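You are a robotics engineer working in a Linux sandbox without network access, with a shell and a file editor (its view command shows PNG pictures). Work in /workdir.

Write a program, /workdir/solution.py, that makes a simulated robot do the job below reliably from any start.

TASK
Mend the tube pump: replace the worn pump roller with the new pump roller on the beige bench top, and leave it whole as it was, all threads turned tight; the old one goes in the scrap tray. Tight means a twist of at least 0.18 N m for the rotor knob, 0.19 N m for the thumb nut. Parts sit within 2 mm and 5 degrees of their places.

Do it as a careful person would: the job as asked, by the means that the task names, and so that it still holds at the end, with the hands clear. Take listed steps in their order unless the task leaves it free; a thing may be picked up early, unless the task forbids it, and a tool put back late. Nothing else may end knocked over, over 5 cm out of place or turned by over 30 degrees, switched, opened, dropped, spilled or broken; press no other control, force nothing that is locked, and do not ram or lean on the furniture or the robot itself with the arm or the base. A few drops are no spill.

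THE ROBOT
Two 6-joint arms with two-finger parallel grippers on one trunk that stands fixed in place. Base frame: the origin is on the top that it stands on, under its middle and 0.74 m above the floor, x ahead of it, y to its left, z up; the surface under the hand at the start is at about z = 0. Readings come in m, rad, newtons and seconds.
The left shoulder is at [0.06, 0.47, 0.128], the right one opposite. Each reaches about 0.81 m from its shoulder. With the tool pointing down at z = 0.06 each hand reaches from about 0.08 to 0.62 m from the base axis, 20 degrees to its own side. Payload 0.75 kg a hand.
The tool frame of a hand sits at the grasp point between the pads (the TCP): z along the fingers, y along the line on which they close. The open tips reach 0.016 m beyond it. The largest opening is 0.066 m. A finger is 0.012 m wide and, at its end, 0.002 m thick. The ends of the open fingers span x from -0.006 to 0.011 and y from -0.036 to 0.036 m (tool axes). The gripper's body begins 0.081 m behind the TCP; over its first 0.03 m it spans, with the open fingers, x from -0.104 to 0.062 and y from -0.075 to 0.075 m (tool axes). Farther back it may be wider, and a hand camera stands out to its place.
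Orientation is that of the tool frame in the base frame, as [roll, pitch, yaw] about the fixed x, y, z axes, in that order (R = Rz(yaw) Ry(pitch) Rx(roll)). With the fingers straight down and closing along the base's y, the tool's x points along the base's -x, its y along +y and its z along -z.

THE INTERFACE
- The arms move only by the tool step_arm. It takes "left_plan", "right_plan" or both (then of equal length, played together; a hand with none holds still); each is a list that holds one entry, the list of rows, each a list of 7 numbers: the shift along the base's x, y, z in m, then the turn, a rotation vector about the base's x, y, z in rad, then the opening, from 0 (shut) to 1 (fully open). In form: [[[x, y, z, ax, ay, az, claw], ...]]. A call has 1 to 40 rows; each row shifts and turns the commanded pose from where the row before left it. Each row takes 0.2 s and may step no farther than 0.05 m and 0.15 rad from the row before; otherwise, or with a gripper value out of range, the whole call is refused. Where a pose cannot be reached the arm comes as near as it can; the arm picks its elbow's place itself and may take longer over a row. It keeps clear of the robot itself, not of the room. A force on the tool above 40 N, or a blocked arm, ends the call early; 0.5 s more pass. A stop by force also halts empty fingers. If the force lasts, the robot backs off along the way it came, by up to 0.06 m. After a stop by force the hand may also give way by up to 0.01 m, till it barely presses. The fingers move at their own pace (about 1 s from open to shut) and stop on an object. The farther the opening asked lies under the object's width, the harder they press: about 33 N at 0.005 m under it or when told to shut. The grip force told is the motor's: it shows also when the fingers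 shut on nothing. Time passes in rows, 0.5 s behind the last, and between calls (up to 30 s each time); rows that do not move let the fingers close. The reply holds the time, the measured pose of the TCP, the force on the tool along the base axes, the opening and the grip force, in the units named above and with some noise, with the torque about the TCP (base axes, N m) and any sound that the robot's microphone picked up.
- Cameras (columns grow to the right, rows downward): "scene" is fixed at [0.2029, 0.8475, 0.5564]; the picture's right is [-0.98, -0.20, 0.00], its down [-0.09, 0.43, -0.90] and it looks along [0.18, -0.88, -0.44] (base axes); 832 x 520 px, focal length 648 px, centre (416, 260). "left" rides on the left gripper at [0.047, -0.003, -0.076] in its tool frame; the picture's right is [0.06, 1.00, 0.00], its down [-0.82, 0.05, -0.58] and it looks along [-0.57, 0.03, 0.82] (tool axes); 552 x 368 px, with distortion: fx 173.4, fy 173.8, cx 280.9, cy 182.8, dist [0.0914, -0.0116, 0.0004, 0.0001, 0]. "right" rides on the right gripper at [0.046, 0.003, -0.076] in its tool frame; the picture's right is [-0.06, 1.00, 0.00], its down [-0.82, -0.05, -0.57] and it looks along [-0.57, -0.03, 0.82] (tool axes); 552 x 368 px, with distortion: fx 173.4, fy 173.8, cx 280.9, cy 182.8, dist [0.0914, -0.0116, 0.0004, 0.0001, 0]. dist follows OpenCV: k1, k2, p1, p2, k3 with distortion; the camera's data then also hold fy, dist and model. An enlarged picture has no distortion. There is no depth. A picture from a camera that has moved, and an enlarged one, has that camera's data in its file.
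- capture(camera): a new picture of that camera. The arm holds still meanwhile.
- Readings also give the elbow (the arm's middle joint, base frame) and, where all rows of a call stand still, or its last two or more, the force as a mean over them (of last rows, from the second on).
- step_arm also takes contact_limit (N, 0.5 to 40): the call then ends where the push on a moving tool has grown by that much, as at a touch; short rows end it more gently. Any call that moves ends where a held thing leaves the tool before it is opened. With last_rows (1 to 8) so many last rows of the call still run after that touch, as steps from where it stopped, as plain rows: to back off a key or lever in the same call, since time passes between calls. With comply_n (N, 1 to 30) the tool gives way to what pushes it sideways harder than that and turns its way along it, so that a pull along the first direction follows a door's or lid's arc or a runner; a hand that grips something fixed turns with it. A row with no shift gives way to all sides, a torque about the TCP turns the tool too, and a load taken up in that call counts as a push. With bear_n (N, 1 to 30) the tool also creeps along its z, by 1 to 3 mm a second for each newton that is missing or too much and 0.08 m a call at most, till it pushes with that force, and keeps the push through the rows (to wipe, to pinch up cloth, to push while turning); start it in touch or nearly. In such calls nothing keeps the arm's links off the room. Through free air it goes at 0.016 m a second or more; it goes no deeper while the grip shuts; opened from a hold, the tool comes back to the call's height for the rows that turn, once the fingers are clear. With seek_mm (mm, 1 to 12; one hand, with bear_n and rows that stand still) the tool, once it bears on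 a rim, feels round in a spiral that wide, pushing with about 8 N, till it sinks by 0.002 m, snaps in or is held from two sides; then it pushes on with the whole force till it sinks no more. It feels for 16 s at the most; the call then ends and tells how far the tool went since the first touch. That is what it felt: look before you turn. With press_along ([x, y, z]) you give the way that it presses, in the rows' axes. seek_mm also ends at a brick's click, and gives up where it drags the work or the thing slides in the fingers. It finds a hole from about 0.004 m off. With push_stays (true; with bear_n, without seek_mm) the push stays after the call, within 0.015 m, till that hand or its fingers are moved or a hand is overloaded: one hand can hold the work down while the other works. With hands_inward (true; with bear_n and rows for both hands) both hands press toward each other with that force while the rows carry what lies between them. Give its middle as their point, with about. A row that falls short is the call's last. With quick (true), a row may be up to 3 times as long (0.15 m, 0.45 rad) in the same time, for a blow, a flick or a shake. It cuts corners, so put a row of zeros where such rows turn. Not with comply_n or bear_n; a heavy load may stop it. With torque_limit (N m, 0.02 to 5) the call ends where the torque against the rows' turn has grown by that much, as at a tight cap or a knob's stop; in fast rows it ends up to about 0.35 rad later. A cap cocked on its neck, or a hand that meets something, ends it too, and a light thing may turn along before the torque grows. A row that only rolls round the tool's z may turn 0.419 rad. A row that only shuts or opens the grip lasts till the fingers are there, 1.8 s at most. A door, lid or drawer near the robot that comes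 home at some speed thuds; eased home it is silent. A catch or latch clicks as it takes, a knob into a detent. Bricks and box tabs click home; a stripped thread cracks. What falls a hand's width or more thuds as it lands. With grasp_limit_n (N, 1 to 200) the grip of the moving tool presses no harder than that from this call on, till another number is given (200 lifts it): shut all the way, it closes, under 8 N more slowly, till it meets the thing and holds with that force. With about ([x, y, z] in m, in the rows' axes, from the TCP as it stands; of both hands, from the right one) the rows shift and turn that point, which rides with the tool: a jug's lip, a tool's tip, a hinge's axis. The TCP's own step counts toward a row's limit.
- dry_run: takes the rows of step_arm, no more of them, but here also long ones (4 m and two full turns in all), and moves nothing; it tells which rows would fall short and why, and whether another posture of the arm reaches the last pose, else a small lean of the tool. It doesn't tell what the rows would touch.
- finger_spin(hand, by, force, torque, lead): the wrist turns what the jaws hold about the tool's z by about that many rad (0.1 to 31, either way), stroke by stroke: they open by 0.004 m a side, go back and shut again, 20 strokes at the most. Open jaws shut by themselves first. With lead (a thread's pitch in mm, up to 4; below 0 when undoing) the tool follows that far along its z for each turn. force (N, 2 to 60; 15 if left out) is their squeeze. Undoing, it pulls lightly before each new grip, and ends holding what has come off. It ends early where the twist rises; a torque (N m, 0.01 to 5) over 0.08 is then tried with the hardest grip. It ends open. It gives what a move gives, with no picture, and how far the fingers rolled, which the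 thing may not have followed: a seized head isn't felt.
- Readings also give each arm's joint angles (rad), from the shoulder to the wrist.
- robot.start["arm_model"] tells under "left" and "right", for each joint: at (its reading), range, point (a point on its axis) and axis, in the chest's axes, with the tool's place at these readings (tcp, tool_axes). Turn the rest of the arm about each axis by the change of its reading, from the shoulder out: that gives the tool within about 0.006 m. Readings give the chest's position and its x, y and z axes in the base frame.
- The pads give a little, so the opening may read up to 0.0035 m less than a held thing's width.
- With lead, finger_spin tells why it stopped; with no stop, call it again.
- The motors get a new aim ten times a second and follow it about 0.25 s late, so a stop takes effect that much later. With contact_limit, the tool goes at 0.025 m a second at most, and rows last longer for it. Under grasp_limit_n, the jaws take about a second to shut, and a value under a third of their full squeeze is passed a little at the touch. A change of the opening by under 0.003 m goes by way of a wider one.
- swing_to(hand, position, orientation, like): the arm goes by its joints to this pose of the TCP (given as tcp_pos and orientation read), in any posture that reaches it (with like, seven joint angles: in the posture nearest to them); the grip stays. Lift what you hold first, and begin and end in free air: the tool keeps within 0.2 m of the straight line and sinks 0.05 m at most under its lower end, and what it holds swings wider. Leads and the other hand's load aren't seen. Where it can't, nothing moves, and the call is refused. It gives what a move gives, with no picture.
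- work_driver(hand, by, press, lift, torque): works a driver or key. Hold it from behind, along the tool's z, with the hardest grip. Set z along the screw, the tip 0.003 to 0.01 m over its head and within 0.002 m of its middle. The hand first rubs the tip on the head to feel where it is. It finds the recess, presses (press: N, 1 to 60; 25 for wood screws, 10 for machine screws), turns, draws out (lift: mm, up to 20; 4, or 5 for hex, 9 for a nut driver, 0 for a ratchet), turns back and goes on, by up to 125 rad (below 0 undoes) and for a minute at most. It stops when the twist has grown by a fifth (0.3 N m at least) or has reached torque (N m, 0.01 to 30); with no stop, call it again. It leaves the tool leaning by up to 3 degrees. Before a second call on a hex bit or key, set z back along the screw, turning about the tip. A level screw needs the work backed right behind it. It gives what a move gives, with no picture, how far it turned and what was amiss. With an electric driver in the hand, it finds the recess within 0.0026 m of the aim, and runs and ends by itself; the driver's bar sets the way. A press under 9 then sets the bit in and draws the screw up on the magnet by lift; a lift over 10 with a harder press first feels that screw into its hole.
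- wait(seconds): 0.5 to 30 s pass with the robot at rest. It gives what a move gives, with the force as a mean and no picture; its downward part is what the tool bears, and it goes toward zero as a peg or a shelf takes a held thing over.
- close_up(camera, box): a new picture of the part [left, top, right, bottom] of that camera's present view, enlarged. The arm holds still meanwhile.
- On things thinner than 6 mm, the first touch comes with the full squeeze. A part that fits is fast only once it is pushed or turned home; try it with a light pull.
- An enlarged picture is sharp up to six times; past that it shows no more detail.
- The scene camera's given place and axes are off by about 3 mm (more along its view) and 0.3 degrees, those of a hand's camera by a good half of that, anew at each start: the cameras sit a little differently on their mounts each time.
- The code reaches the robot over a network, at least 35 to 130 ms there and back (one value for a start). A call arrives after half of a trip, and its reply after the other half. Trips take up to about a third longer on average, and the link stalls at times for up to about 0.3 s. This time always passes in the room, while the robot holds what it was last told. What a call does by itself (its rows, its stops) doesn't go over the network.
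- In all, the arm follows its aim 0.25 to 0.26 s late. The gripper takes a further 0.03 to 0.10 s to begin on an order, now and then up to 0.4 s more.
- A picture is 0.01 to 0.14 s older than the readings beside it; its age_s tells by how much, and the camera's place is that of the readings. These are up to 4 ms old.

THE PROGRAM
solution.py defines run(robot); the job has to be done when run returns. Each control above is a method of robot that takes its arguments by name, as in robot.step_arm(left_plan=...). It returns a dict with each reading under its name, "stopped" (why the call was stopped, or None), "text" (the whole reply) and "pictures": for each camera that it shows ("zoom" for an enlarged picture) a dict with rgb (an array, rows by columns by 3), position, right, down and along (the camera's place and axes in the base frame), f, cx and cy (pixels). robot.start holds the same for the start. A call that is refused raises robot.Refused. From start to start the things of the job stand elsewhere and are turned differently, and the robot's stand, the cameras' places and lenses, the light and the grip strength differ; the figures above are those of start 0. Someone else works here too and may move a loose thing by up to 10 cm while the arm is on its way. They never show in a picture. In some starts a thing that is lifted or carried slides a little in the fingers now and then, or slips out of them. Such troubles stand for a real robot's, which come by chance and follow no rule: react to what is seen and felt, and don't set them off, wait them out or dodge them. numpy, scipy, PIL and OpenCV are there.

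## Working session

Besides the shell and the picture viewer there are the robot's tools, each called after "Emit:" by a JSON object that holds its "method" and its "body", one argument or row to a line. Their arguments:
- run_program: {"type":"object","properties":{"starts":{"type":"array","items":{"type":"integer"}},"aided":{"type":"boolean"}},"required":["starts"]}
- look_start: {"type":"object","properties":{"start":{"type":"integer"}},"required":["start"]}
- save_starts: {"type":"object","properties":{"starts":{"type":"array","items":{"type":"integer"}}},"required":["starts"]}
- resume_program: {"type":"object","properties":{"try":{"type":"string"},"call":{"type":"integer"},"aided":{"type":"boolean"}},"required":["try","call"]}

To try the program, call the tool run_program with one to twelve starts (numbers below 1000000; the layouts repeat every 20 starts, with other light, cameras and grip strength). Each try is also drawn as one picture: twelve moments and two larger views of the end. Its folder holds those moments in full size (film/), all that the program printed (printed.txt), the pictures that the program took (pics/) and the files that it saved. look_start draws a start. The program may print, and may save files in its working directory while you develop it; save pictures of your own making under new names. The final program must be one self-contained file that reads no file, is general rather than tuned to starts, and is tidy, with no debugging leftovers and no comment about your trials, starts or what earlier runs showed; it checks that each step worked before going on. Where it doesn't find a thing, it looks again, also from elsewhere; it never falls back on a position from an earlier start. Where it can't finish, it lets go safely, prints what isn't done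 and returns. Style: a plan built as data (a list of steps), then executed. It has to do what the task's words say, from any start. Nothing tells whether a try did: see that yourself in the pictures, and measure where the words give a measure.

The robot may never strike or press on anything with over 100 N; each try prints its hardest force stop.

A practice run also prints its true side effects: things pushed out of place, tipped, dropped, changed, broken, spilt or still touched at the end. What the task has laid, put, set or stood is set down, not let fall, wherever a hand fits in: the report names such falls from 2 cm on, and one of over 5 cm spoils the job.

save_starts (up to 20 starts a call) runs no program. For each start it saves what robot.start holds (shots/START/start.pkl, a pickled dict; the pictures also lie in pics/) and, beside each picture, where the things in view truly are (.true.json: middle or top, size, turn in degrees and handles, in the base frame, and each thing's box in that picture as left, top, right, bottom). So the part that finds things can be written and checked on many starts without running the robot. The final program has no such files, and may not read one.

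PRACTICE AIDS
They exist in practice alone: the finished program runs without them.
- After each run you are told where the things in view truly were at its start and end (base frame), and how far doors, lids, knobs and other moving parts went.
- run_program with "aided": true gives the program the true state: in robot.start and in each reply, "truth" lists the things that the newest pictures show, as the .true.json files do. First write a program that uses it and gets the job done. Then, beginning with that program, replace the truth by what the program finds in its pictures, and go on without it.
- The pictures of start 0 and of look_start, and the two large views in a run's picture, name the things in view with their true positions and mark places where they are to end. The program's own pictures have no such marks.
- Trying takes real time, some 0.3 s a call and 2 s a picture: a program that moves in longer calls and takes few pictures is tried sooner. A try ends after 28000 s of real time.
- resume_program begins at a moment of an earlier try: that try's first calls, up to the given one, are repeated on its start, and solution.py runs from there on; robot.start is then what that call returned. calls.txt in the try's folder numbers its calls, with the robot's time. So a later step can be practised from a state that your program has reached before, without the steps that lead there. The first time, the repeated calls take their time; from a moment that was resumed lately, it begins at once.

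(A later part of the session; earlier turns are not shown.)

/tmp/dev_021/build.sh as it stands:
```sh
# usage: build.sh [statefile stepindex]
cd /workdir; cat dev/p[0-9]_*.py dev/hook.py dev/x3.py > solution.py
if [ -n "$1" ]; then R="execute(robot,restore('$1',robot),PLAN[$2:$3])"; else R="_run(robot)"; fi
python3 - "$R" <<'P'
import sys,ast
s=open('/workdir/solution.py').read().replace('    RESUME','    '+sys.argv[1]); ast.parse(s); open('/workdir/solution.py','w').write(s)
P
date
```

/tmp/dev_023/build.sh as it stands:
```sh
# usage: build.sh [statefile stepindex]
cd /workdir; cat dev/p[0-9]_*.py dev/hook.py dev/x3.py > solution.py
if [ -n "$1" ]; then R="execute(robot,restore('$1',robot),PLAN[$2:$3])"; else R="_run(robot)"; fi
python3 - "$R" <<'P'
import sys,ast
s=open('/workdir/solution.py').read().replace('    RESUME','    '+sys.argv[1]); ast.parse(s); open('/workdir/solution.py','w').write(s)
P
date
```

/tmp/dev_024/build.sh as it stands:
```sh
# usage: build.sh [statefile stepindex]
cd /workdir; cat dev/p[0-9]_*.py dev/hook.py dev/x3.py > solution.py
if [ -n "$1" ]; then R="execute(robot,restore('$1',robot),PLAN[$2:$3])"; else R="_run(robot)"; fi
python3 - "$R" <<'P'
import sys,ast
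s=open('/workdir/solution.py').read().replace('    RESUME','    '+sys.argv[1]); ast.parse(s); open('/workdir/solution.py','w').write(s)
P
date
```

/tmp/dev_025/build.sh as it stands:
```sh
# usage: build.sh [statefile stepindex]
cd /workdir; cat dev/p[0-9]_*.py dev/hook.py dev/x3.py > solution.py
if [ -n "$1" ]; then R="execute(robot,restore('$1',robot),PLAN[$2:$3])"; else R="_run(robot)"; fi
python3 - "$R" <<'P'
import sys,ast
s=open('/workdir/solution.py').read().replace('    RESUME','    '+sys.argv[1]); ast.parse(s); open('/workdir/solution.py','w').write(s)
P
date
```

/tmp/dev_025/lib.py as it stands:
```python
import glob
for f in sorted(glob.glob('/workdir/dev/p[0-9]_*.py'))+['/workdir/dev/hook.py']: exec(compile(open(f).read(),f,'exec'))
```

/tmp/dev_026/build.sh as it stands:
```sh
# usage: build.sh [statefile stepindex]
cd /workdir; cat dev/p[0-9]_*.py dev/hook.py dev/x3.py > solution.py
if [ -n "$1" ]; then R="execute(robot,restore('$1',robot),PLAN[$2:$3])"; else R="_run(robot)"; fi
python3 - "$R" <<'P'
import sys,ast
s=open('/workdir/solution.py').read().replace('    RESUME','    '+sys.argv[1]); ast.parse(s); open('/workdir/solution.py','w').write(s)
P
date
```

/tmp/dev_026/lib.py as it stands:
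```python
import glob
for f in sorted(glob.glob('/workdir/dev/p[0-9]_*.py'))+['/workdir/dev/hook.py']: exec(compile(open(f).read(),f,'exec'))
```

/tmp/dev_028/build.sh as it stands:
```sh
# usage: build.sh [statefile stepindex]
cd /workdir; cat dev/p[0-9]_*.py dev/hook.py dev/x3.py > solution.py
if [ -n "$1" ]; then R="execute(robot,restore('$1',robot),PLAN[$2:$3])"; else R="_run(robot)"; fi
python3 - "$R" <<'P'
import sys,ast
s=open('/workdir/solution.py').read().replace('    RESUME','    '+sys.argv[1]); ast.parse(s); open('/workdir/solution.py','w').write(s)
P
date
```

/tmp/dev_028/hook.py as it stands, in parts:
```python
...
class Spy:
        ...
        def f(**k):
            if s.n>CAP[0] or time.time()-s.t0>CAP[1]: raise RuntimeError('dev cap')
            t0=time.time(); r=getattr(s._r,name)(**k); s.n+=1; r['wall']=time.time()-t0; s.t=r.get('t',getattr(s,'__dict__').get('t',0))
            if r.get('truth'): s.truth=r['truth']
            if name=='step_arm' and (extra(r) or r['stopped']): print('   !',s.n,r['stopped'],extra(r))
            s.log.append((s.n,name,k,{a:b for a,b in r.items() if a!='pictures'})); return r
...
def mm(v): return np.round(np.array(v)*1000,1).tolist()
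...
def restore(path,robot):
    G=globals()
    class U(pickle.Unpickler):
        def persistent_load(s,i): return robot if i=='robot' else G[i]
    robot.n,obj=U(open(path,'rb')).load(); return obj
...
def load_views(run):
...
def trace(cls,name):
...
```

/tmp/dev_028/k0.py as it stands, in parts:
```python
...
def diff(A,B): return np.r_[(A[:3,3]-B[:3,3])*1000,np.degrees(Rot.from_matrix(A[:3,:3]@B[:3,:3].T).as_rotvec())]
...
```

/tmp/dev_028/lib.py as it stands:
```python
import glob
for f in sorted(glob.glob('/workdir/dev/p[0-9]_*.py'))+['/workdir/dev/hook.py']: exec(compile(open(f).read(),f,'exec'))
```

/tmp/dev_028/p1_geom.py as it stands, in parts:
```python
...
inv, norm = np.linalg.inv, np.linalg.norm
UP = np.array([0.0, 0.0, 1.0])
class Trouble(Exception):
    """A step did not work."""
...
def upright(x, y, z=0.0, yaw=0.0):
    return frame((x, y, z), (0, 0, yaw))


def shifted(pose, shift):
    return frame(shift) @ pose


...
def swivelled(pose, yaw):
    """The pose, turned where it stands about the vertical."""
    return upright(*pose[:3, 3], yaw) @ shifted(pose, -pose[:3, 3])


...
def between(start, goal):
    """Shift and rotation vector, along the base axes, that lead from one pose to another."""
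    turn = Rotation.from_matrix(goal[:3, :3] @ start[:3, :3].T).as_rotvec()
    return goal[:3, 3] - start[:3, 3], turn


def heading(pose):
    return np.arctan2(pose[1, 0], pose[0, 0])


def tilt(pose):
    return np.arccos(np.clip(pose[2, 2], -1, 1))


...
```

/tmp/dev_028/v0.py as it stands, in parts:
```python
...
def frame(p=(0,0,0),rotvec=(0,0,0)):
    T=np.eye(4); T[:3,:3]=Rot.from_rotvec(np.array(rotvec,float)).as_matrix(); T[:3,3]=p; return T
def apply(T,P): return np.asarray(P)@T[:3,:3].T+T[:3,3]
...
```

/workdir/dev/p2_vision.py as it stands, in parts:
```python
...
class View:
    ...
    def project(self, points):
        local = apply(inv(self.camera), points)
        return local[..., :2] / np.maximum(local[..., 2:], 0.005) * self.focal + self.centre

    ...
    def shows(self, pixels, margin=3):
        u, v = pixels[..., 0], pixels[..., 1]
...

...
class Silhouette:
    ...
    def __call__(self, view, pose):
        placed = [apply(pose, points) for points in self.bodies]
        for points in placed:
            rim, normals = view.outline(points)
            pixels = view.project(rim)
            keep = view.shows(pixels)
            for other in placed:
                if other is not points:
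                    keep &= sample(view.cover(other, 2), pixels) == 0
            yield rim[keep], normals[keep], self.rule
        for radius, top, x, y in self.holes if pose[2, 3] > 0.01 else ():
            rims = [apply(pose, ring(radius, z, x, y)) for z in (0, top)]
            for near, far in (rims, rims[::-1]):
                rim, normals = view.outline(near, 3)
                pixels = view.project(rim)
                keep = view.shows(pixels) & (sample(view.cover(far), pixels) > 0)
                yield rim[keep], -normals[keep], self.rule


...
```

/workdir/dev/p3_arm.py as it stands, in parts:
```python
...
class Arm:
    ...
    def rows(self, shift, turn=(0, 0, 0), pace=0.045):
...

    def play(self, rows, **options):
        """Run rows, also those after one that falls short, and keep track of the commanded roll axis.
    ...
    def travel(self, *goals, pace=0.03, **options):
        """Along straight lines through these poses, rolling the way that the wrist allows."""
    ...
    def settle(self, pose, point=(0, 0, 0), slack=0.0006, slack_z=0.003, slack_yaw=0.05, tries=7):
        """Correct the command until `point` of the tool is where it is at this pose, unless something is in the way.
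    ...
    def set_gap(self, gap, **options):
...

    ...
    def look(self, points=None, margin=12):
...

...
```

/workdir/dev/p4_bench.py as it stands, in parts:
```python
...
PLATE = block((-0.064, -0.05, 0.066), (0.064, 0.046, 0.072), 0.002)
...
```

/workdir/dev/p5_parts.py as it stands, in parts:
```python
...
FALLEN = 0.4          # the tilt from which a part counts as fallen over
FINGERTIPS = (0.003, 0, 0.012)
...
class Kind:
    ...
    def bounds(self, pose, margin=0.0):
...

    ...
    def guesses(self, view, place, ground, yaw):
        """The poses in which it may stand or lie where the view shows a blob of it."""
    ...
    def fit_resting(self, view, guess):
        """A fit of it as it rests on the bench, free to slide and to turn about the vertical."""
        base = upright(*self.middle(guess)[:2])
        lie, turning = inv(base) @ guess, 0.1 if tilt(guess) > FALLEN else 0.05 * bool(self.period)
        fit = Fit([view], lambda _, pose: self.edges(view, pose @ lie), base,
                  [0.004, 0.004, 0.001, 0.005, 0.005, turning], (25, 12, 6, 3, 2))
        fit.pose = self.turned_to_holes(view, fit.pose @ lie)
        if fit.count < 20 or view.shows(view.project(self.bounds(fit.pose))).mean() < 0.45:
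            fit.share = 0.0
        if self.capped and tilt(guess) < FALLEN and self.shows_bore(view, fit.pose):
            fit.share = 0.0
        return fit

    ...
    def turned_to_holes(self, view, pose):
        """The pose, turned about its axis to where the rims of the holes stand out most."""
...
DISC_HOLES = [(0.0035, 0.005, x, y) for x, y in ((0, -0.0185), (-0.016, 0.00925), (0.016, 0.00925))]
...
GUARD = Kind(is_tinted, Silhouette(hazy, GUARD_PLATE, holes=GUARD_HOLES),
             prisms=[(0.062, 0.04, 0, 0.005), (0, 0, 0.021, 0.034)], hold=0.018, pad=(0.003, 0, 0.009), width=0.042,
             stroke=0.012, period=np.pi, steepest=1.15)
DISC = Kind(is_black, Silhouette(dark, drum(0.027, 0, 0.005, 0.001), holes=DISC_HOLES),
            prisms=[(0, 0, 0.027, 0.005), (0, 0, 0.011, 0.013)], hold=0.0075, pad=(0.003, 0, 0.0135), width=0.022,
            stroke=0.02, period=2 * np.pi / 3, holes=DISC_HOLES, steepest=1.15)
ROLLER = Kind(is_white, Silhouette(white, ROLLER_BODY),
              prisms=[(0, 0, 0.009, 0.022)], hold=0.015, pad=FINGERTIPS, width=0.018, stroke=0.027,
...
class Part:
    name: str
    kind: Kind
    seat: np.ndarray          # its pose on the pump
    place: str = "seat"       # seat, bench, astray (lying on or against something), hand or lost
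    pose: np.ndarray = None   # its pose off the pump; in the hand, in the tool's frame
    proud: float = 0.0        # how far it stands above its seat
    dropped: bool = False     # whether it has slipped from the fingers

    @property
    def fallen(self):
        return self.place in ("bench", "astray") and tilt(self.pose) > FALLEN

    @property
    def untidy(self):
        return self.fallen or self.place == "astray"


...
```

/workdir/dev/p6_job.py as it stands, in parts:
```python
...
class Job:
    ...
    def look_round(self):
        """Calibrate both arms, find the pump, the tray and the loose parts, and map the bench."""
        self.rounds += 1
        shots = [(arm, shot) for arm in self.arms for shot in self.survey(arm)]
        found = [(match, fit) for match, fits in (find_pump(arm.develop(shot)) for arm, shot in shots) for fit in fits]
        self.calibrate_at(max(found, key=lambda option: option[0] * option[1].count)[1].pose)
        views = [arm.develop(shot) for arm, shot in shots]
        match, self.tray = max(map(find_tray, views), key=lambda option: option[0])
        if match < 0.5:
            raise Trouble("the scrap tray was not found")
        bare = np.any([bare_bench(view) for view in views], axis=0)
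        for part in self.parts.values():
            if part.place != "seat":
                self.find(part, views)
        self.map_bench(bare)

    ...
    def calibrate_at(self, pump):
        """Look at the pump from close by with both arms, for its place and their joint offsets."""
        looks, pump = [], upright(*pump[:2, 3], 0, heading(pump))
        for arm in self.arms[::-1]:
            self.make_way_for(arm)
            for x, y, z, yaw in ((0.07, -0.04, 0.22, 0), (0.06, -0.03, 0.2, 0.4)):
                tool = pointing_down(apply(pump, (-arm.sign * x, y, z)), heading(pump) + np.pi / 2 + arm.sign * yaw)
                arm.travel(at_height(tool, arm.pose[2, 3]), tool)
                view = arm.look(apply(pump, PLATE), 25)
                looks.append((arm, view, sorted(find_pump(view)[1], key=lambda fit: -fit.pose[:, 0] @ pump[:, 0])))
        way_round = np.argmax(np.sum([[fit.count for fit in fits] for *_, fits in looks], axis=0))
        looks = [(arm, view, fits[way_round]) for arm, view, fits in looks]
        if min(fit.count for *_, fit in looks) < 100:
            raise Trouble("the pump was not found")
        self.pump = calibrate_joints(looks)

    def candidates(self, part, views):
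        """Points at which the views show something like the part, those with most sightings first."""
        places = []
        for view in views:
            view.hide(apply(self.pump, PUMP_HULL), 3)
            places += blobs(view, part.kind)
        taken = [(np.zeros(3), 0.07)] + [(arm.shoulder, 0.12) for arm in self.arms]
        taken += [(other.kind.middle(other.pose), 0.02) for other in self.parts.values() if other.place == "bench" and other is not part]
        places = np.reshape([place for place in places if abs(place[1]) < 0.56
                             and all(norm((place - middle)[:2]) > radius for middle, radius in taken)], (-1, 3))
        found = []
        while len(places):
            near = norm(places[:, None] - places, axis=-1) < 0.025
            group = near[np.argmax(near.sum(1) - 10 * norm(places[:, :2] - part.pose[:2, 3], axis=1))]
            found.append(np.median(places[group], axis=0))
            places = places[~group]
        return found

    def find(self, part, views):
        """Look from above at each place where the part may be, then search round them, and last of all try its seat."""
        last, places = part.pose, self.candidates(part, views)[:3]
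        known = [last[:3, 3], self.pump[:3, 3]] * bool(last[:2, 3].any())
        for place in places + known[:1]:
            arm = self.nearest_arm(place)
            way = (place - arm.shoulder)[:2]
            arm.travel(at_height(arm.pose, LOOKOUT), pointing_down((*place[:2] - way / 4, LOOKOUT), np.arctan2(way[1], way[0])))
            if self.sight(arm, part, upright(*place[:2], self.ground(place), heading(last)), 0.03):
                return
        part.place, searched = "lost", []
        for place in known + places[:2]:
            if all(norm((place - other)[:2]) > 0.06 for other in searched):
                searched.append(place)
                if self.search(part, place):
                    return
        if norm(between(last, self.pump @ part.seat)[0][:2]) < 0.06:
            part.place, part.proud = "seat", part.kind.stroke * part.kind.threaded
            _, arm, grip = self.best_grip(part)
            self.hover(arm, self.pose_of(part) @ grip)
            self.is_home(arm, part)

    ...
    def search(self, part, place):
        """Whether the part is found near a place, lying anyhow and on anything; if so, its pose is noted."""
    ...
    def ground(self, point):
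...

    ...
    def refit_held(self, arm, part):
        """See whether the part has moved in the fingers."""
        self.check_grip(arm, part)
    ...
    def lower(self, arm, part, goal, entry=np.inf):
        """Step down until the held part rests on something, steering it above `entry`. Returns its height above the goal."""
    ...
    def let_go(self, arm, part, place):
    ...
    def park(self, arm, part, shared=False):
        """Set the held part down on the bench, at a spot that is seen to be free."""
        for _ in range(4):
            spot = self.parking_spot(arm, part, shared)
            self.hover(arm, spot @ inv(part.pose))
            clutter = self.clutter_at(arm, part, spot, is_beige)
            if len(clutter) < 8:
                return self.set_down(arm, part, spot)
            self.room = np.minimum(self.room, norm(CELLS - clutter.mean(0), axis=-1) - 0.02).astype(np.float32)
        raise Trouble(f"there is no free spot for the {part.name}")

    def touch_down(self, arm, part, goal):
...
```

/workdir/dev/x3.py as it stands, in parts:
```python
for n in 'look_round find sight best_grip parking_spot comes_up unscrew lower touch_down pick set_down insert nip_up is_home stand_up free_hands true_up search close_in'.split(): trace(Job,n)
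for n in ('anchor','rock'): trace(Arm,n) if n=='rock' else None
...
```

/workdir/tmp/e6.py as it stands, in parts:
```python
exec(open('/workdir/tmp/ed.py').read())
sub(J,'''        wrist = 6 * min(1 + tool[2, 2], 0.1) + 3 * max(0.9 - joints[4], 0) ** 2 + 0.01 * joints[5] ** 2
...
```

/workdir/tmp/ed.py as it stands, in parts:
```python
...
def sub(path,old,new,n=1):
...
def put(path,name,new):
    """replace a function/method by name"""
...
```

```bash
cd /workdir; cp -r dev /tmp/dev_029; python3 - <<'E'
exec(open('/workdir/tmp/ed.py').read())
sub(J,"apply(pump, PLATE), 25)","apply(pump, PLATE), 35)")
sub(J,'if part.place != "seat":\n                self.find','if part.place not in ("seat", "tray"):\n                self.find')
sub(J,'''        taken += [(other.kind.middle(other.pose), 0.02) for other in self.parts.values() if other.place == "bench" and other is not part]
''','''        taken += [(other.kind.middle(other.pose), 0.02) for other in self.parts.values()
                  if other.place in ("bench", "tray") and other is not part]
''')
sub(J,'''            self.set_down(arm, part, spot)

    def put_on''','''            self.set_down(arm, part, spot)
        part.place = "tray"

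    def put_on''')
sub(J,'''            if self.sight(arm, part, upright(*place[:2], self.ground(place), heading(last)), 0.03):
                return''','''            guess = upright(*place[:2], self.ground(place), heading(last))
            if self.sight(arm, part, guess, 0.03, 0.7 if part.kind is GUARD else 0.55):
                return''')
put(J,'sight','''
    def sight(self, arm, part, guess, margin, enough=0.55):
        """Whether enough of the part's outline is seen on the bench about where it is guessed; if so, its pose is noted."""
        kind, view = part.kind, arm.look(part.kind.bounds(guess, margin))
        fits = [kind.fit_resting(view, guess)]
        if fits[0].share < 0.85:
            fits += [kind.fit_resting(view, pose) for place in self.candidates(part, [copy.deepcopy(view)])[:2]
                     for pose in kind.guesses(view, place, self.ground(place), heading(guess))]
        fit = max(fits, key=lambda fit: fit.share + 0.05 * (fit is fits[0]) + 0.05 * (tilt(fit.pose) < FALLEN))
        if fit.share > enough:
            part.place, part.pose = "bench", fit.pose
            if kind.holes:
                part.kind = DISC_BY_RIM if part.fallen else DISC
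        return fit.share > enough
''')
sub(P,'holes=DISC_HOLES, steepest=1.15)\n','holes=DISC_HOLES, falls=[(np.pi, 0.013)], steepest=1.15)\nDISC_BY_RIM = replace(DISC, hold=0.0055, pad=FINGERTIPS, width=0.054, play=0.012)\n')
sub(P,'# seat, bench, astray (lying on or against something), hand or lost','# seat, bench, astray (lying on or against something), hand, tray or lost')
put(J,'set_down','''
    def tip_over(self, arm, part):
        """Lead a part that stands on its rim over toward its foot, as it swivels between the pads."""
        hinge = np.cross((arm.pose @ part.pose)[:3, 2], UP)
        hinge /= norm(hinge)
        middle = part.kind.middle(arm.pose @ part.pose)
        rim = frame(middle - UP * part.kind.radius)
        arc = [apply(rim @ frame(turn=hinge * angle), UP * part.kind.radius) for angle in np.linspace(0, 1.1, 12)]
        arm.set_gap(0, grasp_limit_n=8)
        arm.play([row for step in np.diff(arc, axis=0) for row in arm.rows(step, -0.025 * hinge)])
        return upright(*(middle + np.cross(hinge, UP) * part.kind.radius)[:2])

    def set_down(self, arm, part, spot):
        arm.travel(shifted(spot, UP * 0.04) @ inv(part.pose))
        self.refit_held(arm, part)
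        above = shifted(spot, UP * 0.01) @ inv(part.pose)
        arm.travel(above, pace=0.012)
        arm.settle(above, part.pose[:3, 3], 0.002, 0.005)
        self.lower(arm, part, spot)
        shift, turn = between(spot, arm.pose @ part.pose)
        rest = shifted(swivelled(spot, turn[2]), shift * (1, 1, 0))
        if part.kind is DISC_BY_RIM and tilt(spot) > FALLEN:
            rest = self.tip_over(arm, part)
        self.let_go(arm, part, "bench")
        if not self.sight(arm, part, rest, 0.012):
            part.place = "lost"
            raise Trouble(f"the {part.name} does not stand where it was set down")
''')
E
sed -i 's/true_up search close_in/true_up search close_in tip_over/' dev/x3.py
cat > tmp/u1.py <<'E'
exec(open('/workdir/dev/lib.py').read())
import sys
class R: n=0
for run,st in (('runs/029_start240','landed3'),('runs/029_start244','landed2')):
    vs=load_views(run); job=restore(f'{run}/state_{st}.pkl',R)
    part=job.parts['disc']
    for i,v in enumerate(vs):
        if i>=(100 if '240' in run else 137) and v.__dict__.get('fits'):
            pl=job.candidates(part,[copy.deepcopy(v)])[:1]
            for place in pl:
                fs=[DISC.fit_resting(v,p) for p in DISC.guesses(v,place,0,0)]
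                up=max(fs[:-1],key=lambda f:f.share)
                print(run,i,mm(place),'cam z',mm(v.camera[2,3]),'upright',round(up.share,2),mm(up.pose[2,3]),'upside',round(fs[-1].share,2),mm(fs[-1].pose[:3,3]))
E
python3 tmp/u1.py
```

```text
runs/029_start240 101 [288.9, 191.4, 4.5] cam z 399.3 upright 0.0 0.4 upside 0.0 [292.0, 190.7, 13.0]
runs/029_start240 102 [279.6, 172.2, 4.5] cam z 395.3 upright 0.57 0.2 upside 0.71 [278.1, 174.2, 13.7]
runs/029_start240 103 [289.6, 164.4, 4.5] cam z 398.4 upright 0.0 -0.1 upside 0.0 [291.4, 167.8, 12.9]
runs/029_start240 104 [278.5, 174.6, 4.5] cam z 398.7 upright 0.51 1.1 upside 0.7 [277.8, 176.1, 13.7]
runs/029_start240 105 [278.5, 175.0, 4.5] cam z 398.0 upright 0.58 2.1 upside 0.71 [278.1, 176.2, 13.8]
runs/029_start240 107 [278.8, 176.6, 4.5] cam z 215.4 upright 0.68 0.3 upside 0.48 [277.0, 179.0, 12.8]
runs/029_start240 115 [278.4, 174.0, 4.5] cam z 241.4 upright 0.4 0.1 upside 0.35 [275.1, 171.6, 12.9]
runs/029_start240 117 [275.7, 176.8, 4.5] cam z 203.0 upright 0.5 0.4 upside 0.39 [276.7, 178.8, 13.0]
runs/029_start240 119 [276.4, 179.6, 4.5] cam z 219.7 upright 0.57 0.5 upside 0.43 [276.7, 178.7, 13.0]
runs/029_start240 120 [278.0, 175.6, 4.5] cam z 229.1 upright 1.0 7.7 upside 0.69 [277.9, 175.3, 13.6]
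runs/029_start240 121 [277.2, 175.8, 4.5] cam z 146.0 upright 0.99 8.1 upside 0.7 [277.3, 175.0, 13.5]
runs/029_start240 136 [295.4, 189.4, 4.5] cam z 400.8 upright 0.0 0.3 upside 0.0 [284.2, 177.7, 13.0]
runs/029_start240 137 [282.5, 170.4, 4.5] cam z 399.7 upright 0.57 0.3 upside 0.74 [285.3, 173.7, 13.7]
runs/029_start240 138 [295.0, 166.5, 4.5] cam z 395.3 upright 0.96 -0.0 upside 0.0 [285.5, 176.5, 12.9]
runs/029_start240 139 [286.1, 174.2, 4.5] cam z 401.7 upright 0.56 1.3 upside 0.71 [285.2, 175.6, 13.6]
runs/029_start240 140 [285.7, 173.6, 4.5] cam z 396.5 upright 0.51 0.7 upside 0.71 [285.1, 175.4, 14.0]
runs/029_start244 138 [180.6, 37.4, 4.5] cam z 395.7 upright 0.75 0.3 upside 0.39 [177.7, 42.7, 13.2]
runs/029_start244 141 [180.4, 47.2, 4.5] cam z 389.8 upright 0.59 1.7 upside 0.71 [180.0, 49.3, 13.6]
runs/029_start244 143 [183.3, 51.0, 4.5] cam z 228.8 upright 0.85 7.2 upside 0.64 [183.7, 51.3, 13.3]
runs/029_start244 144 [183.0, 50.5, 4.5] cam z 148.6 upright 0.99 7.7 upside 0.68 [183.5, 51.2, 13.1]
runs/029_start244 158 [185.3, 46.1, 4.5] cam z 390.9 upright 0.63 -0.1 upside 0.37 [177.9, 43.3, 12.8]
runs/029_start244 161 [179.8, 47.7, 4.5] cam z 388.9 upright 0.64 2.0 upside 0.69 [179.4, 49.4, 13.5]
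runs/029_start244 163 [182.9, 51.2, 4.5] cam z 229.6 upright 0.85 7.4 upside 0.58 [183.3, 51.4, 13.4]
runs/029_start244 164 [182.7, 50.4, 4.5] cam z 145.9 upright 0.97 7.9 upside 0.67 [183.3, 51.0, 13.3]
runs/029_start244 178 [183.1, 30.8, 4.5] cam z 397.8 upright 0.82 0.4 upside 0.44 [179.8, 37.5, 13.2]
runs/029_start244 181 [183.1, 41.7, 4.5] cam z 390.2 upright 0.6 1.8 upside 0.7 [182.7, 43.7, 13.7]
runs/029_start244 183 [185.7, 45.3, 4.5] cam z 228.4 upright 0.79 7.2 upside 0.56 [185.9, 45.5, 13.4]
runs/029_start244 184 [185.4, 44.3, 4.5] cam z 147.1 upright 0.98 7.9 upside 0.67 [186.1, 45.0, 13.3]
runs/029_start244 198 [190.7, 49.1, 4.5] cam z 391.0 upright 0.45 -0.5 upside 0.59 [181.4, 44.6, 14.0]
runs/029_start244 201 [182.9, 40.3, 4.5] cam z 390.1 upright 0.6 1.8 upside 0.71 [182.5, 42.2, 13.5]
runs/029_start244 203 [185.7, 43.9, 4.5] cam z 229.3 upright 0.76 6.9 upside 0.51 [186.0, 44.0, 13.9]
runs/029_start244 204 [185.5, 43.0, 4.5] cam z 146.3 upright 0.97 7.7 upside 0.66 [186.1, 43.7, 13.1]
```

```bash
cd /workdir; python3 - <<'E'
import glob,re,collections
import numpy as np
d=collections.defaultdict(list)
for f in glob.glob('runs/02[4-9]*/trace.txt'):
    L=open(f).read().split('\n'); sh=[]
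    for l in L:
        m=re.search(r'v(\d+) fit_resting ([\d.]+)/\d+ moved \[(.*?)\]',l)
        if m: sh.append((float(m[2]),float(m[3].split(',')[2]),m[1]))
        m=re.search(r'\] sight\((left|right) (.*?)\) (True|False)',l)
        if m:
            if sh and m[3]=='True': d[m[2]].append((max(sh)[1],max(sh)[0],f.split('/')[1],max(sh)[2]))
            sh=[]
for k,v in d.items():
    v.sort(); print(k,len(v),v[:3],v[-7:])
E
```

```text
new roller 246 [(-1.2, 1.0, '025_start56', '70'), (-0.9, 1.0, '025_start48', '117'), (-0.9, 1.0, '026_start108', '69')] [(0.7, 1.0, '026_start105', '66'), (0.9, 1.0, '024_start54', '63'), (0.9, 1.0, '025_start48', '111'), (1.0, 1.0, '025_start43', '69'), (1.6, 0.87, '025_start48', '116'), (1.6, 1.0, '026_start103', '84'), (2.3, 1.0, '025_start43', '91')]
left nut 291 [(-1.4, 0.9, '029_start253', '165'), (-0.9, 0.75, '025_start58', '161'), (-0.9, 0.8, '024_start54', '137')] [(1.1, 0.86, '025_start44', '28'), (1.2, 0.86, '025_start51', '28'), (1.3, 0.82, '025_start58', '166'), (1.3, 0.83, '027_start211', '28'), (1.3, 0.89, '024_start44', '25'), (1.9, 0.71, '029_start253', '164'), (1.9, 0.72, '029_start253', '169')]
right nut 331 [(-1.7, 0.78, '024_start54', '202'), (-1.0, 0.64, '024_start40', '238'), (-1.0, 0.7, '024_start46', '278')] [(1.2, 0.87, '024_start45', '36'), (1.2, 0.87, '029_start248', '42'), (1.3, 0.71, '024_start40', '248'), (1.5, 0.85, '025_start46', '289'), (1.6, 0.86, '028_start221', '42'), (1.8, 0.86, '025_start46', '263'), (7.5, 0.61, '024_start46', '280')]
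guard 241 [(-2.4, 0.89, '029_start241', '61'), (-2.2, 0.95, '024_start56', '118'), (-1.7, 0.94, '024_start41', '41')] [(1.3, 1.0, '024_start54', '98'), (1.3, 1.0, '028_start221', '111'), (1.3, 1.0, '028_start221', '75'), (1.3, 1.0, '028_start239', '80'), (1.4, 1.0, '024_start52', '158'), (1.5, 1.0, '024_start52', '138'), (1.5, 1.0, '024_start52', '178')]
knob 306 [(-3.4, 0.74, '024_start41', '125'), (-2.4, 0.63, '025_start46', '175'), (-2.3, 0.59, '025_start58', '131')] [(0.9, 0.91, '026_start103', '100'), (0.9, 0.92, '024_start49', '102'), (1.0, 0.86, '025_start48', '153'), (1.2, 0.91, '025_start58', '137'), (1.3, 0.73, '028_start221', '58'), (1.8, 0.78, '027_start205', '55'), (1.8, 0.8, '026_start105', '55')]
disc 175 [(-1.2, 1.0, '025_start56', '78'), (-1.0, 1.0, '024_start44', '71'), (-1.0, 1.0, '024_start56', '72')] [(2.6, 0.99, '026_start103', '78'), (3.2, 0.99, '025_start51', '63'), (5.9, 0.99, '029_start240', '120'), (7.1, 0.78, '029_start244', '183'), (7.2, 0.79, '029_start244', '203'), (7.2, 0.85, '029_start244', '143'), (7.3, 0.83, '029_start244', '163')]
worn roller 160 [(-1.3, 0.92, '025_start58', '65'), (-1.2, 0.97, '024_start58', '62'), (-1.1, 0.73, '026_start102', '68')] [(0.7, 1.0, '026_start109', '68'), (0.8, 0.84, '028_start239', '86'), (0.8, 0.99, '029_start253', '107'), (0.8, 1.0, '026_start103', '83'), (1.2, 0.89, '024_start56', '62'), (1.3, 1.0, '025_start48', '84'), (1.8, 0.89, '026_start108', '68')]
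```

```bash
cd /workdir; python3 - <<'E'
exec(open('/workdir/tmp/ed.py').read())
sub(V,"if pose[2, 3] > 0.01 else ()","if pose[2, 3] > 0.02 else ()")
sub(P,'''        fit.pose = self.turned_to_holes(view, fit.pose @ lie)
        if fit.count < 20 or view.shows(view.project(self.bounds(fit.pose))).mean() < 0.45:
''','''        afloat, fit.pose = abs(fit.pose[2, 3]) > 0.0045, self.turned_to_holes(view, fit.pose @ lie)
        if afloat or fit.count < 20 or view.shows(view.project(self.bounds(fit.pose))).mean() < 0.45:
''')
E
python3 tmp/u1.py | head -24; grep -n "=====\|STATE" runs/029_start244/trace.txt | tail -12;  grep -n "=====\|STATE" runs/029_start240/trace.txt | tail -12
```

```text
runs/029_start240 101 [288.9, 191.4, 4.5] cam z 399.3 upright 0.0 0.4 upside 0.0 [276.1, 178.1, 13.3]
runs/029_start240 102 [279.6, 172.2, 4.5] cam z 395.3 upright 0.57 0.2 upside 0.98 [278.0, 174.2, 13.7]
runs/029_start240 103 [289.6, 164.4, 4.5] cam z 398.4 upright 0.0 -0.1 upside 0.0 [272.1, 180.9, 12.6]
runs/029_start240 104 [278.5, 174.6, 4.5] cam z 398.7 upright 0.51 1.1 upside 1.0 [277.8, 176.1, 13.7]
runs/029_start240 105 [278.5, 175.0, 4.5] cam z 398.0 upright 0.58 2.1 upside 1.0 [278.1, 176.2, 13.7]
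runs/029_start240 107 [278.8, 176.6, 4.5] cam z 215.4 upright 0.68 0.3 upside 0.58 [276.8, 178.7, 12.9]
runs/029_start240 115 [278.4, 174.0, 4.5] cam z 241.4 upright 0.4 0.1 upside 0.34 [275.0, 171.5, 12.9]
runs/029_start240 117 [275.7, 176.8, 4.5] cam z 203.0 upright 0.5 0.4 upside 0.47 [276.6, 178.6, 13.1]
runs/029_start240 119 [276.4, 179.6, 4.5] cam z 219.7 upright 0.57 0.5 upside 0.62 [276.7, 178.6, 13.0]
runs/029_start240 120 [278.0, 175.6, 4.5] cam z 229.1 upright 0.0 7.7 upside 0.99 [277.9, 175.3, 13.6]
runs/029_start240 121 [277.2, 175.8, 4.5] cam z 146.0 upright 0.0 8.0 upside 0.99 [277.3, 175.0, 13.4]
runs/029_start240 136 [295.4, 189.4, 4.5] cam z 400.8 upright 0.0 0.3 upside 0.0 [284.1, 177.7, 13.2]
runs/029_start240 137 [282.5, 170.4, 4.5] cam z 399.7 upright 0.57 0.3 upside 0.94 [285.3, 173.8, 13.7]
runs/029_start240 138 [295.0, 166.5, 4.5] cam z 395.3 upright 0.96 -0.0 upside 0.0 [285.5, 176.5, 12.9]
runs/029_start240 139 [286.1, 174.2, 4.5] cam z 401.7 upright 0.56 1.3 upside 1.0 [285.2, 175.6, 13.7]
runs/029_start240 140 [285.7, 173.6, 4.5] cam z 396.5 upright 0.51 0.7 upside 1.0 [285.1, 175.4, 14.0]
runs/029_start244 138 [180.6, 37.4, 4.5] cam z 395.7 upright 0.75 0.3 upside 0.72 [177.5, 42.8, 13.2]
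runs/029_start244 141 [180.4, 47.2, 4.5] cam z 389.8 upright 0.59 1.7 upside 1.0 [180.0, 49.3, 13.6]
runs/029_start244 143 [183.3, 51.0, 4.5] cam z 228.8 upright 0.0 7.0 upside 0.86 [183.6, 51.3, 13.4]
runs/029_start244 144 [183.0, 50.5, 4.5] cam z 148.6 upright 0.0 7.8 upside 0.99 [183.5, 51.2, 13.2]
runs/029_start244 158 [185.3, 46.1, 4.5] cam z 390.9 upright 0.63 -0.1 upside 0.52 [177.9, 43.6, 12.9]
runs/029_start244 161 [179.8, 47.7, 4.5] cam z 388.9 upright 0.64 2.0 upside 1.0 [179.4, 49.4, 13.5]
runs/029_start244 163 [182.9, 51.2, 4.5] cam z 229.6 upright 0.0 7.1 upside 0.89 [183.3, 51.4, 13.5]
runs/029_start244 164 [182.7, 50.4, 4.5] cam z 145.9 upright 0.0 7.9 upside 0.98 [183.3, 51.0, 13.3]
386:STATE landed2 call 547
443:STATE look_round_ call 563
444:===== put_on disc
463:===== look_round
520:STATE look_round_ call 620
521:===== put_on disc
540:===== look_round
597:STATE look_round_ call 678
598:===== put_on disc
617:===== look_round
660:STATE look_round_ call 734
661:===== put_on disc
269:===== look_round
272:STATE landed3 call 388
380:STATE look_round_ call 404
381:===== take_off disc
382:STATE take_off_disc call 404
383:===== scrap worn roller
397:STATE scrap_worn_roller call 435
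398:===== put_on new roller
435:STATE put_on_new_roller call 475
436:===== put_on disc
446:===== look_round
573:    print('=====',verb,*a); r=f(s,*a); state(verb+'_'+'_'.join(a).replace(' ','_'),s,ROBOT[0]); return r
```

```bash
cd /workdir; sh dev/build.sh /workdir/runs/029_start240/state_landed3.pkl 5 9; tail -4 solution.py
```

```text
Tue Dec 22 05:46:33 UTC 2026
    L=open('trace.txt').read().split('\n'); builtins.print('calls',ROBOT[0].n,'t',round(ROBOT[0].t),*[l[:110] for l in L if l.startswith(('Trouble','Not done','The pump'))][:8],sep=' | ')
def body(robot):
    execute(robot,restore('/workdir/runs/029_start240/state_landed3.pkl',robot),PLAN[5:9])
def run(robot): dev_run(robot,body); summary()
```

Emit:
{"method": "resume_program", "body": {
  "try": "029_start240",
  "call": 388,
  "aided": true
}}

```text
start 240: the program ran to its end; ended at 1214 s after 365 calls; force stops 7, the hardest at 49 N; side effects: none; picture: runs/030_start240/film.png
truly, at the start (base frame, m): pump roller middle [0.416, -0.091, 0.011], turned 25.0 degrees; pump roller middle [0.329, 0.034, 0.087], turned -90.0 degrees; rotor disc middle [0.32, 0.05, 0.105], turned -90.0 degrees; pump guard middle [0.32, 0.05, 0.124], turned -90.0 degrees; rotor knob middle [0.32, 0.05, 0.122], turned -90.0 degrees; thumb nut middle [0.32, 0.1, 0.134], turned -90.0 degrees; thumb nut middle [0.32, 0.0, 0.134], turned -90.0 degrees; worn pump roller middle [0.302, 0.05, 0.087], turned -90.0 degrees; pump scrap top [0.279, -0.145, 0.004], turned -84.0 degrees; scrap tray middle [0.279, -0.145, 0.014], turned -84.0 degrees; pump drive middle [0.32, 0.05, 0.06], turned -90.0 degrees; leaflet middle [0.529, 0.193, 0.133], turned -99.0 degrees; pinion middle [0.28, -0.41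, 0.011], turned -88.0 degrees
truly, at the end (base frame, m): pump roller middle [0.303, 0.051, 0.087], turned 15.0 degrees; pump roller middle [0.331, 0.036, 0.087], turned -89.0 degrees; pump roller middle [0.33, 0.068, 0.087], turned -89.0 degrees; rotor disc middle [0.34, 0.357, 0.007], turned -22.0 degrees; pump guard middle [0.19, 0.12, 0.022], turned -47.0 degrees; rotor knob middle [0.257, 0.295, 0.01], turned -15.0 degrees; thumb nut middle [0.178, 0.071, 0.022], turned -149.0 degrees; thumb nut middle [0.349, 0.236, 0.011], turned 2.0 degrees; worn pump roller middle [0.281, -0.144, 0.015], turned -115.0 degrees; pump scrap top [0.279, -0.145, 0.004], turned -84.0 degrees; leaflet middle [0.529, 0.193, 0.133], turned -99.0 degrees; pump drive middle [0.321, 0.051, 0.06], turned -89.0 degrees; pinion middle [0.28, -0.41, 0.011], turned -88.0 degrees; scrap tray middle [0.279, -0.145, 0.014], turned -84.0 degrees; clamp finger middle [0.4, -0.45, 0.018], turned -96.0 degrees
calls | 753 | t | 1214 | Trouble: the disc was not found within reach | Trouble: the left arm stopped: stopped in row 1 (left hand): the force on the tool passed its limit at 48 N (t | Trouble: the left arm stopped: stopped in row 11 (left hand): the force on the tool passed its limit at 42 N ( | Trouble: the left arm stopped: stopped in row 11 (left hand): the force on the tool passed its limit at 43 N ( | Trouble: the left arm stopped: stopped in row 11 (left hand): the force on the tool passed its limit at 43 N ( | Trouble: the left arm stopped: stopped in row 10 (left hand): the force on the tool passed its limit at 44 N ( | Trouble: the left arm stopped: stopped in row 11 (left hand): the force on the tool passed its limit at 40 N ( | Trouble: the left arm stopped: stopped in row 1 (left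 hand): the force on the tool passed its limit at 49 N (t
```

```bash
cd /workdir; grep -v "^      v[0-9]* fit_resting 0\.[0-4]" runs/030_start240/trace.txt | cut -c1-330 | head -150
```

```text
===== take_off disc
[388-388 t0] pick(disc) RAISED Trouble the disc was not found within reach
Trouble: the disc was not found within reach
[388-390 t614] free_hands() 
===== look_round
      v0 calibrate_mount 0.94/90 moved [-0.0, -0.0, 0.0] [-0.0, -0.0, 0.0]
      v13 fit_resting 1.00/53 moved [1.4, 1.6, -0.0] [0.0, 0.0, 0.0]
[421-422 t668] sight(left left nut) True F[-1.0, 2.0, -1.0] gap 65.9
[419-422 t668] find(left nut) 
      v14 fit_resting 0.96/67 moved [3.4, -4.8, -0.1] [0.0, 0.0, 36.0]
      v14 fit_resting 0.94/66 moved [3.4, -4.8, -0.1] [0.0, 0.0, 6.2]
      v14 fit_resting 0.96/67 moved [3.4, -4.8, -0.1] [0.0, 0.0, -23.6]
[423-424 t671] sight(left right nut) True F[1.0, -2.0, 2.0] gap 65.9
[422-424 t671] find(right nut) 
      v15 fit_resting 0.52/64 moved [0.8, -18.9, 0.3] [0.0, 0.0, 10.0]
      v15 fit_resting 0.52/64 moved [3.9, 4.6, -0.0] [0.0, 0.1, 10.0]
      v15 fit_resting 0.52/64 moved [4.0, 4.6, 0.0] [0.0, -0.1, -9.8]
[425-426 t674] sight(left guard) False F[-1.0, 0.0, 0.0] gap 65.9
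      v16 fit_resting 0.51/66 moved [-7.0, -0.3, -0.1] [-0.0, 0.1, 10.0]
      v16 fit_resting 0.51/66 moved [4.6, 4.4, -0.1] [0.0, 0.1, 10.0]
      v16 fit_resting 0.50/65 moved [4.7, 4.5, 0.0] [0.0, -0.0, -9.7]
[427-428 t676] sight(left guard) False F[-1.0, 2.0, -2.0] gap 65.9
      v17 fit_resting 0.50/56 moved [2.9, 3.1, 0.0] [-0.0, 0.1, 9.8]
      v17 fit_resting 0.53/59 moved [2.9, 3.1, 0.1] [0.0, -0.0, -9.7]
[429-430 t678] sight(left guard) False F[1.0, -3.0, 2.0] gap 65.9
      v18 fit_pump 0.90/87 moved [3.7, 1.2, -0.0] [-0.1, -0.1, 0.1]
      v19 fit_pump 0.80/35 moved [4.5, 0.4, 0.1] [-0.0, 0.0, 0.1]
      v20 fit_pump 0.86/63 moved [3.7, -1.5, 1.4] [0.0, 0.0, 0.1]
      v21 fit_pump 0.92/55 moved [1.4, -1.5, 1.0] [-0.0, 0.0, 0.0]
      climb 0.67 [191.6, 129.8, 49.9]
      v21 search 0.52/310 moved [-0.7, 0.7, 2.0] [-2.5, 1.8, 0.5]
[430-438 t691] search(guard) True
SEARCHED guard views 22 True astray [-80.0, -132.6, 50.6] 19.0
[424-438 t691] find(guard) 
      v22 fit_resting 0.89/50 moved [0.6, -0.5, -0.5] [-0.0, -0.0, -0.0]
      v22 fit_resting 0.58/32 moved [1.9, 0.9, -0.1] [0.0, -0.0, 4.5]
      v22 fit_resting 0.65/31 moved [1.8, 2.0, -0.2] [0.0, -0.0, 1.7]
      v22 fit_resting 0.58/28 moved [0.5, 2.5, 0.0] [-0.0, -0.0, -3.5]
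      v22 fit_resting 0.51/27 moved [-0.8, 2.6, 0.0] [-0.0, -0.0, -1.4]
      v22 fit_resting 0.51/27 moved [-1.5, 2.7, -0.1] [0.0, -0.0, -3.5]
      v22 fit_resting 0.54/29 moved [-2.9, 0.5, 0.0] [-0.0, -0.0, 1.9]
      v22 fit_resting 0.72/33 moved [-1.9, -1.7, 0.0] [-0.0, -0.0, 3.0]
      v22 fit_resting 0.66/33 moved [-1.3, -2.4, -0.2] [-0.0, -0.0, -2.4]
      v22 fit_resting 0.66/37 moved [1.1, -1.5, -0.2] [-0.0, -0.0, 1.2]
      v22 fit_resting 0.70/39 moved [1.5, -1.0, -0.3] [-0.0, -0.0, 0.7]
      v22 fit_resting 0.52/27 moved [1.5, -2.2, -0.0] [0.0, 0.0, -0.3]
      v22 fit_resting 0.95/52 moved [0.5, -0.4, 0.0] [0.0, -0.0, -0.2]
[439-440 t720] sight(left knob) True F[1.0, -1.0, 1.0] gap 65.9
[438-440 t720] find(knob) 
      v23 fit_resting 0.53/48 moved [0.1, -3.4, 1.7] [-0.1, -0.1, -0.0]
      v23 fit_resting 0.51/46 moved [1.1, -0.6, 1.6] [-0.1, -0.1, -0.3]
      v23 fit_resting 0.52/47 moved [1.1, -0.6, 1.6] [-0.1, -0.1, -0.2]
      v23 fit_resting 0.52/47 moved [1.1, -0.6, 1.6] [-0.1, -0.1, -0.1]
      v23 fit_resting 0.52/47 moved [1.1, -0.6, 1.6] [-0.1, -0.1, -0.1]
      v23 fit_resting 0.51/46 moved [1.1, -0.6, 1.6] [-0.1, -0.1, -0.5]
      v23 fit_resting 0.51/46 moved [1.1, -0.6, 1.6] [-0.1, -0.1, -0.2]
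      v23 fit_resting 0.52/47 moved [1.1, -0.6, 1.6] [-0.1, -0.1, -0.1]
      v23 fit_resting 0.52/47 moved [1.1, -0.6, 1.6] [-0.1, -0.1, 0.1]
      v23 fit_resting 1.00/92 moved [0.1, 0.4, 0.7] [-0.1, -0.0, -1.4]
[441-442 t723] sight(left disc) True F[-0.0, 1.0, -1.0] gap 65.9
[440-442 t723] find(disc) 
      v24 fit_resting 0.90/35 moved [0.2, 0.9, -0.2] [0.0, -0.0, -0.0]
[444-445 t730] sight(right new roller) True F[-1.0, -3.0, -2.0] gap 65.9
[442-445 t730] find(new roller) 
[390-445 t730] look_round() 
STATE look_round_ call 445
===== take_off disc
STATE take_off_disc call 445
===== scrap worn roller
[445-445 t730] best_grip(worn roller) 1.5459 right [0.0, -0.1, 27.4] tilt [-3.7, 13.7] yaw -75.0
[445-445 t730] best_grip(worn roller) 1.5459 right [0.0, -0.1, 27.4] tilt [-3.7, 13.7] yaw -75.0
      v25 fit_pump 0.73/252 moved [-1.2, -2.0, 0.7] [-0.1, 0.3, 0.1]
      v26 fit_held 0.97/84 moved [0.2, -0.4, 0.1] [-0.0, -0.0, -0.0]
      v26 fit_held 0.98/85 moved [0.0, -0.0, 0.0] [0.0, -0.0, -0.0]
[445-460 t750] pick(worn roller) right
      clutter 0
      v28 fit_held 1.00/88 moved [-0.1, 0.0, -0.1] [-0.3, 0.1, -0.0]
      v28 fit_held 1.00/88 moved [-0.0, 0.0, -0.1] [-0.2, -0.0, 0.0]
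[465-469 t760] lower(right worn roller) 0.0006 F[-2.0, -2.0, 8.0] gap 16.8
      v29 fit_resting 0.93/96 moved [0.1, 0.3, 0.4] [0.3, 0.1, 0.0]
[472-473 t764] sight(right worn roller) True F[0.0, 0.0, -2.0] gap 37.7
[462-473 t764] set_down(right worn roller)  F[0.0, 0.0, -2.0] gap 37.7
STATE scrap_worn_roller call 473
===== put_on new roller
[473-473 t764] best_grip(new roller) 1.3375 right [-0.0, -0.0, 27.4] tilt [10.0, 10.0] yaw -135.0
[473-473 t764] best_grip(new roller) 1.3375 right [-0.0, -0.0, 27.4] tilt [10.0, 10.0] yaw -135.0
      v30 fit_resting 1.00/81 moved [-3.5, 2.8, -0.2] [0.1, 0.2, 0.0]
[474-475 t772] sight(right new roller) True F[-2.0, -2.0, -1.0] gap 37.7
      v31 fit_resting 0.99/101 moved [0.2, -0.4, 0.7] [0.0, 0.2, -0.0]
[476-477 t773] sight(right new roller) True F[1.0, -1.0, 1.0] gap 37.7
      v32 fit_held 0.68/52 moved [0.4, 0.3, 0.2] [0.1, 0.1, 0.0]
      v32 fit_held 0.68/52 moved [0.4, 0.3, 0.2] [0.1, 0.1, 0.0]
      v32 fit_held 0.67/51 moved [-0.8, -0.7, 1.5] [-0.7, 0.4, 0.0]
      v32 fit_held 0.68/53 moved [1.4, 1.3, -0.5] [1.3, -0.5, -0.0]
      v32 fit_held 0.67/51 moved [-1.8, -1.7, 3.5] [-1.6, 0.7, 0.0]
      v32 fit_held 0.66/52 moved [2.2, 2.3, -0.7] [2.6, -0.8, -0.0]
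      v32 fit_held 0.67/51 moved [-0.0, -0.0, 0.0] [0.0, 0.1, 0.0]
[473-483 t780] pick(new roller) right
      v33 fit_pump 0.76/230 moved [0.2, -0.3, -0.3] [-0.1, 0.0, 0.0]
      v34 fit_held 0.60/46 moved [-0.0, -0.0, 0.0] [-0.0, -0.1, -0.0]
      v34 fit_held 0.60/46 moved [-0.0, -0.0, 0.0] [-0.0, -0.1, -0.0]
      v34 fit_held 0.58/45 moved [-1.1, -1.1, 1.3] [-0.9, 0.1, -0.0]
      v34 fit_held 0.58/46 moved [0.9, 1.0, -0.6] [1.1, -0.3, -0.0]
      v34 fit_held 0.61/47 moved [-2.2, -2.0, 3.3] [-1.7, 0.6, 0.0]
      v34 fit_held 0.33/31 moved [-5.3, -4.0, 4.2] [4.0, 2.4, 0.6]
      v34 fit_held 0.58/45 moved [-0.0, -0.0, 0.0] [0.0, 0.0, 0.0]
      v35 fit_pump 0.76/219 moved [0.3, 0.3, 0.1] [0.0, 0.0, 0.0]
      v36 fit_held 0.64/49 moved [0.1, 0.0, -0.1] [0.1, 0.1, 0.0]
      v36 fit_held 0.64/49 moved [0.1, 0.0, -0.1] [0.1, 0.1, -0.0]
      v36 fit_held 0.66/50 moved [-1.0, -1.0, 1.2] [-0.7, 0.3, -0.0]
      v36 fit_held 0.68/53 moved [1.0, 1.0, -0.7] [1.2, -0.3, 0.0]
      v36 fit_held 0.65/50 moved [-2.0, -2.0, 3.1] [-1.4, 0.7, -0.0]
      v36 fit_held 0.60/47 moved [1.2, 1.4, -0.4] [0.1, -0.5, 0.1]
      v36 fit_held 0.64/49 moved [0.0, 0.0, -0.0] [0.0, 0.0, -0.0]
[496-505 t799] lower(right new roller) 0.0262 F[1.0, 2.0, 6.0] gap 16.9
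[489-505 t799] touch_down(right new roller) 0.0262 F[1.0, 2.0, 6.0] gap 16.9
      v37 fit_pump 0.76/217 moved [-0.1, -0.5, -0.1] [-0.1, -0.0, 0.1]
      v38 fit_held 0.66/51 moved [-0.0, 0.0, -0.0] [0.2, 0.1, -0.0]
      v38 fit_held 0.63/49 moved [-0.0, -0.0, 0.0] [-0.1, -0.1, 0.0]
      v38 fit_held 0.60/47 moved [-1.0, -1.1, 1.3] [-0.7, 0.0, -0.0]
      v38 fit_held 0.58/45 moved [0.8, 0.9, -0.6] [0.8, -0.3, -0.0]
      v38 fit_held 0.60/46 moved [-2.0, -2.1, 3.2] [-1.7, 0.3, -0.0]
      v38 fit_held 0.60/47 moved [0.9, 1.2, -0.2] [-0.5, -0.5, 0.0]
      v38 fit_held 0.63/49 moved [-0.0, -0.0, 0.0] [-0.2, -0.2, 0.0]
      v39 fit_pump 0.77/222 moved [0.3, 0.3, 0.0] [0.0, 0.0, -0.1]
      v40 fit_held 0.60/46 moved [0.0, -0.0, 0.0] [-0.1, -0.1, -0.0]
      v40 fit_held 0.58/44 moved [0.0, -0.0, -0.0] [-0.1, -0.0, -0.0]
      v40 fit_held 0.58/45 moved [-1.1, -1.1, 1.3] [-0.7, 0.2, -0.0]
      v40 fit_held 0.62/48 moved [0.9, 1.0, -0.6] [0.8, -0.3, -0.0]
      v40 fit_held 0.55/42 moved [-2.1, -2.0, 3.2] [-1.5, 0.5, 0.0]
      v40 fit_held 0.56/44 moved [1.5, 1.7, -0.6] [1.6, 0.0, 0.1]
      v40 fit_held 0.58/45 moved [0.0, -0.0, 0.0] [-0.0, -0.0, 0.0]
[520-533 t819] lower(right new roller) 0.0008 F[-0.0, -0.0, 8.0] gap 17.0
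[513-533 t819] touch_down(right new roller) 0.0008 F[-0.0, -0.0, 8.0] gap 17.0
[483-533 t819] insert(right new roller)  F[-0.0, -0.0, 8.0] gap 17.0
      v41 fit_pump 0.73/228 moved [-0.1, -0.0, -0.1] [-0.0, -0.0, -0.0]
      v41 is_home 0.69/36 moved [0.0, -0.3, 0.8] [-0.1, 0.1, -0.0]
[536-537 t823] is_home(right new roller) True F[-1.0, -2.0, -0.0] gap 28.7
STATE put_on_new_roller call 537
===== put_on disc
[537-537 t823] best_grip(disc) 5.5572 left [-2.4, 8.9, -5.7] tilt [8.4, -31.3] yaw -75.0
      v42 fit_resting 1.00/162 moved [-1.3, 1.5, -1.5] [0.0, -0.1, -0.2]
[540-541 t854] sight(left disc) True F[1.0, -0.0, 2.0] gap 65.9
      v43 fit_held 0.95/249 moved [1.2, -0.8, 0.3] [0.3, 0.1, -1.0]
      v43 fit_held 0.95/249 moved [0.0, 0.0, 0.0] [0.0, -0.0, -1.0]
[537-548 t862] pick(disc) left
[548-548 t862] parking_spot(left disc) [312.0, 384.0, 13.0] tilt [0.0, 0.0] yaw -164.1 F[0.0, 0.0, -2.0] gap 52.8
      clutter 0
      v45 fit_held 0.96/244 moved [0.1, -0.2, 4.2] [-1.3, -0.3, -0.1]
      v45 fit_held 0.96/245 moved [0.0, -0.0, -0.0] [-0.0, -0.0, 0.0]
```

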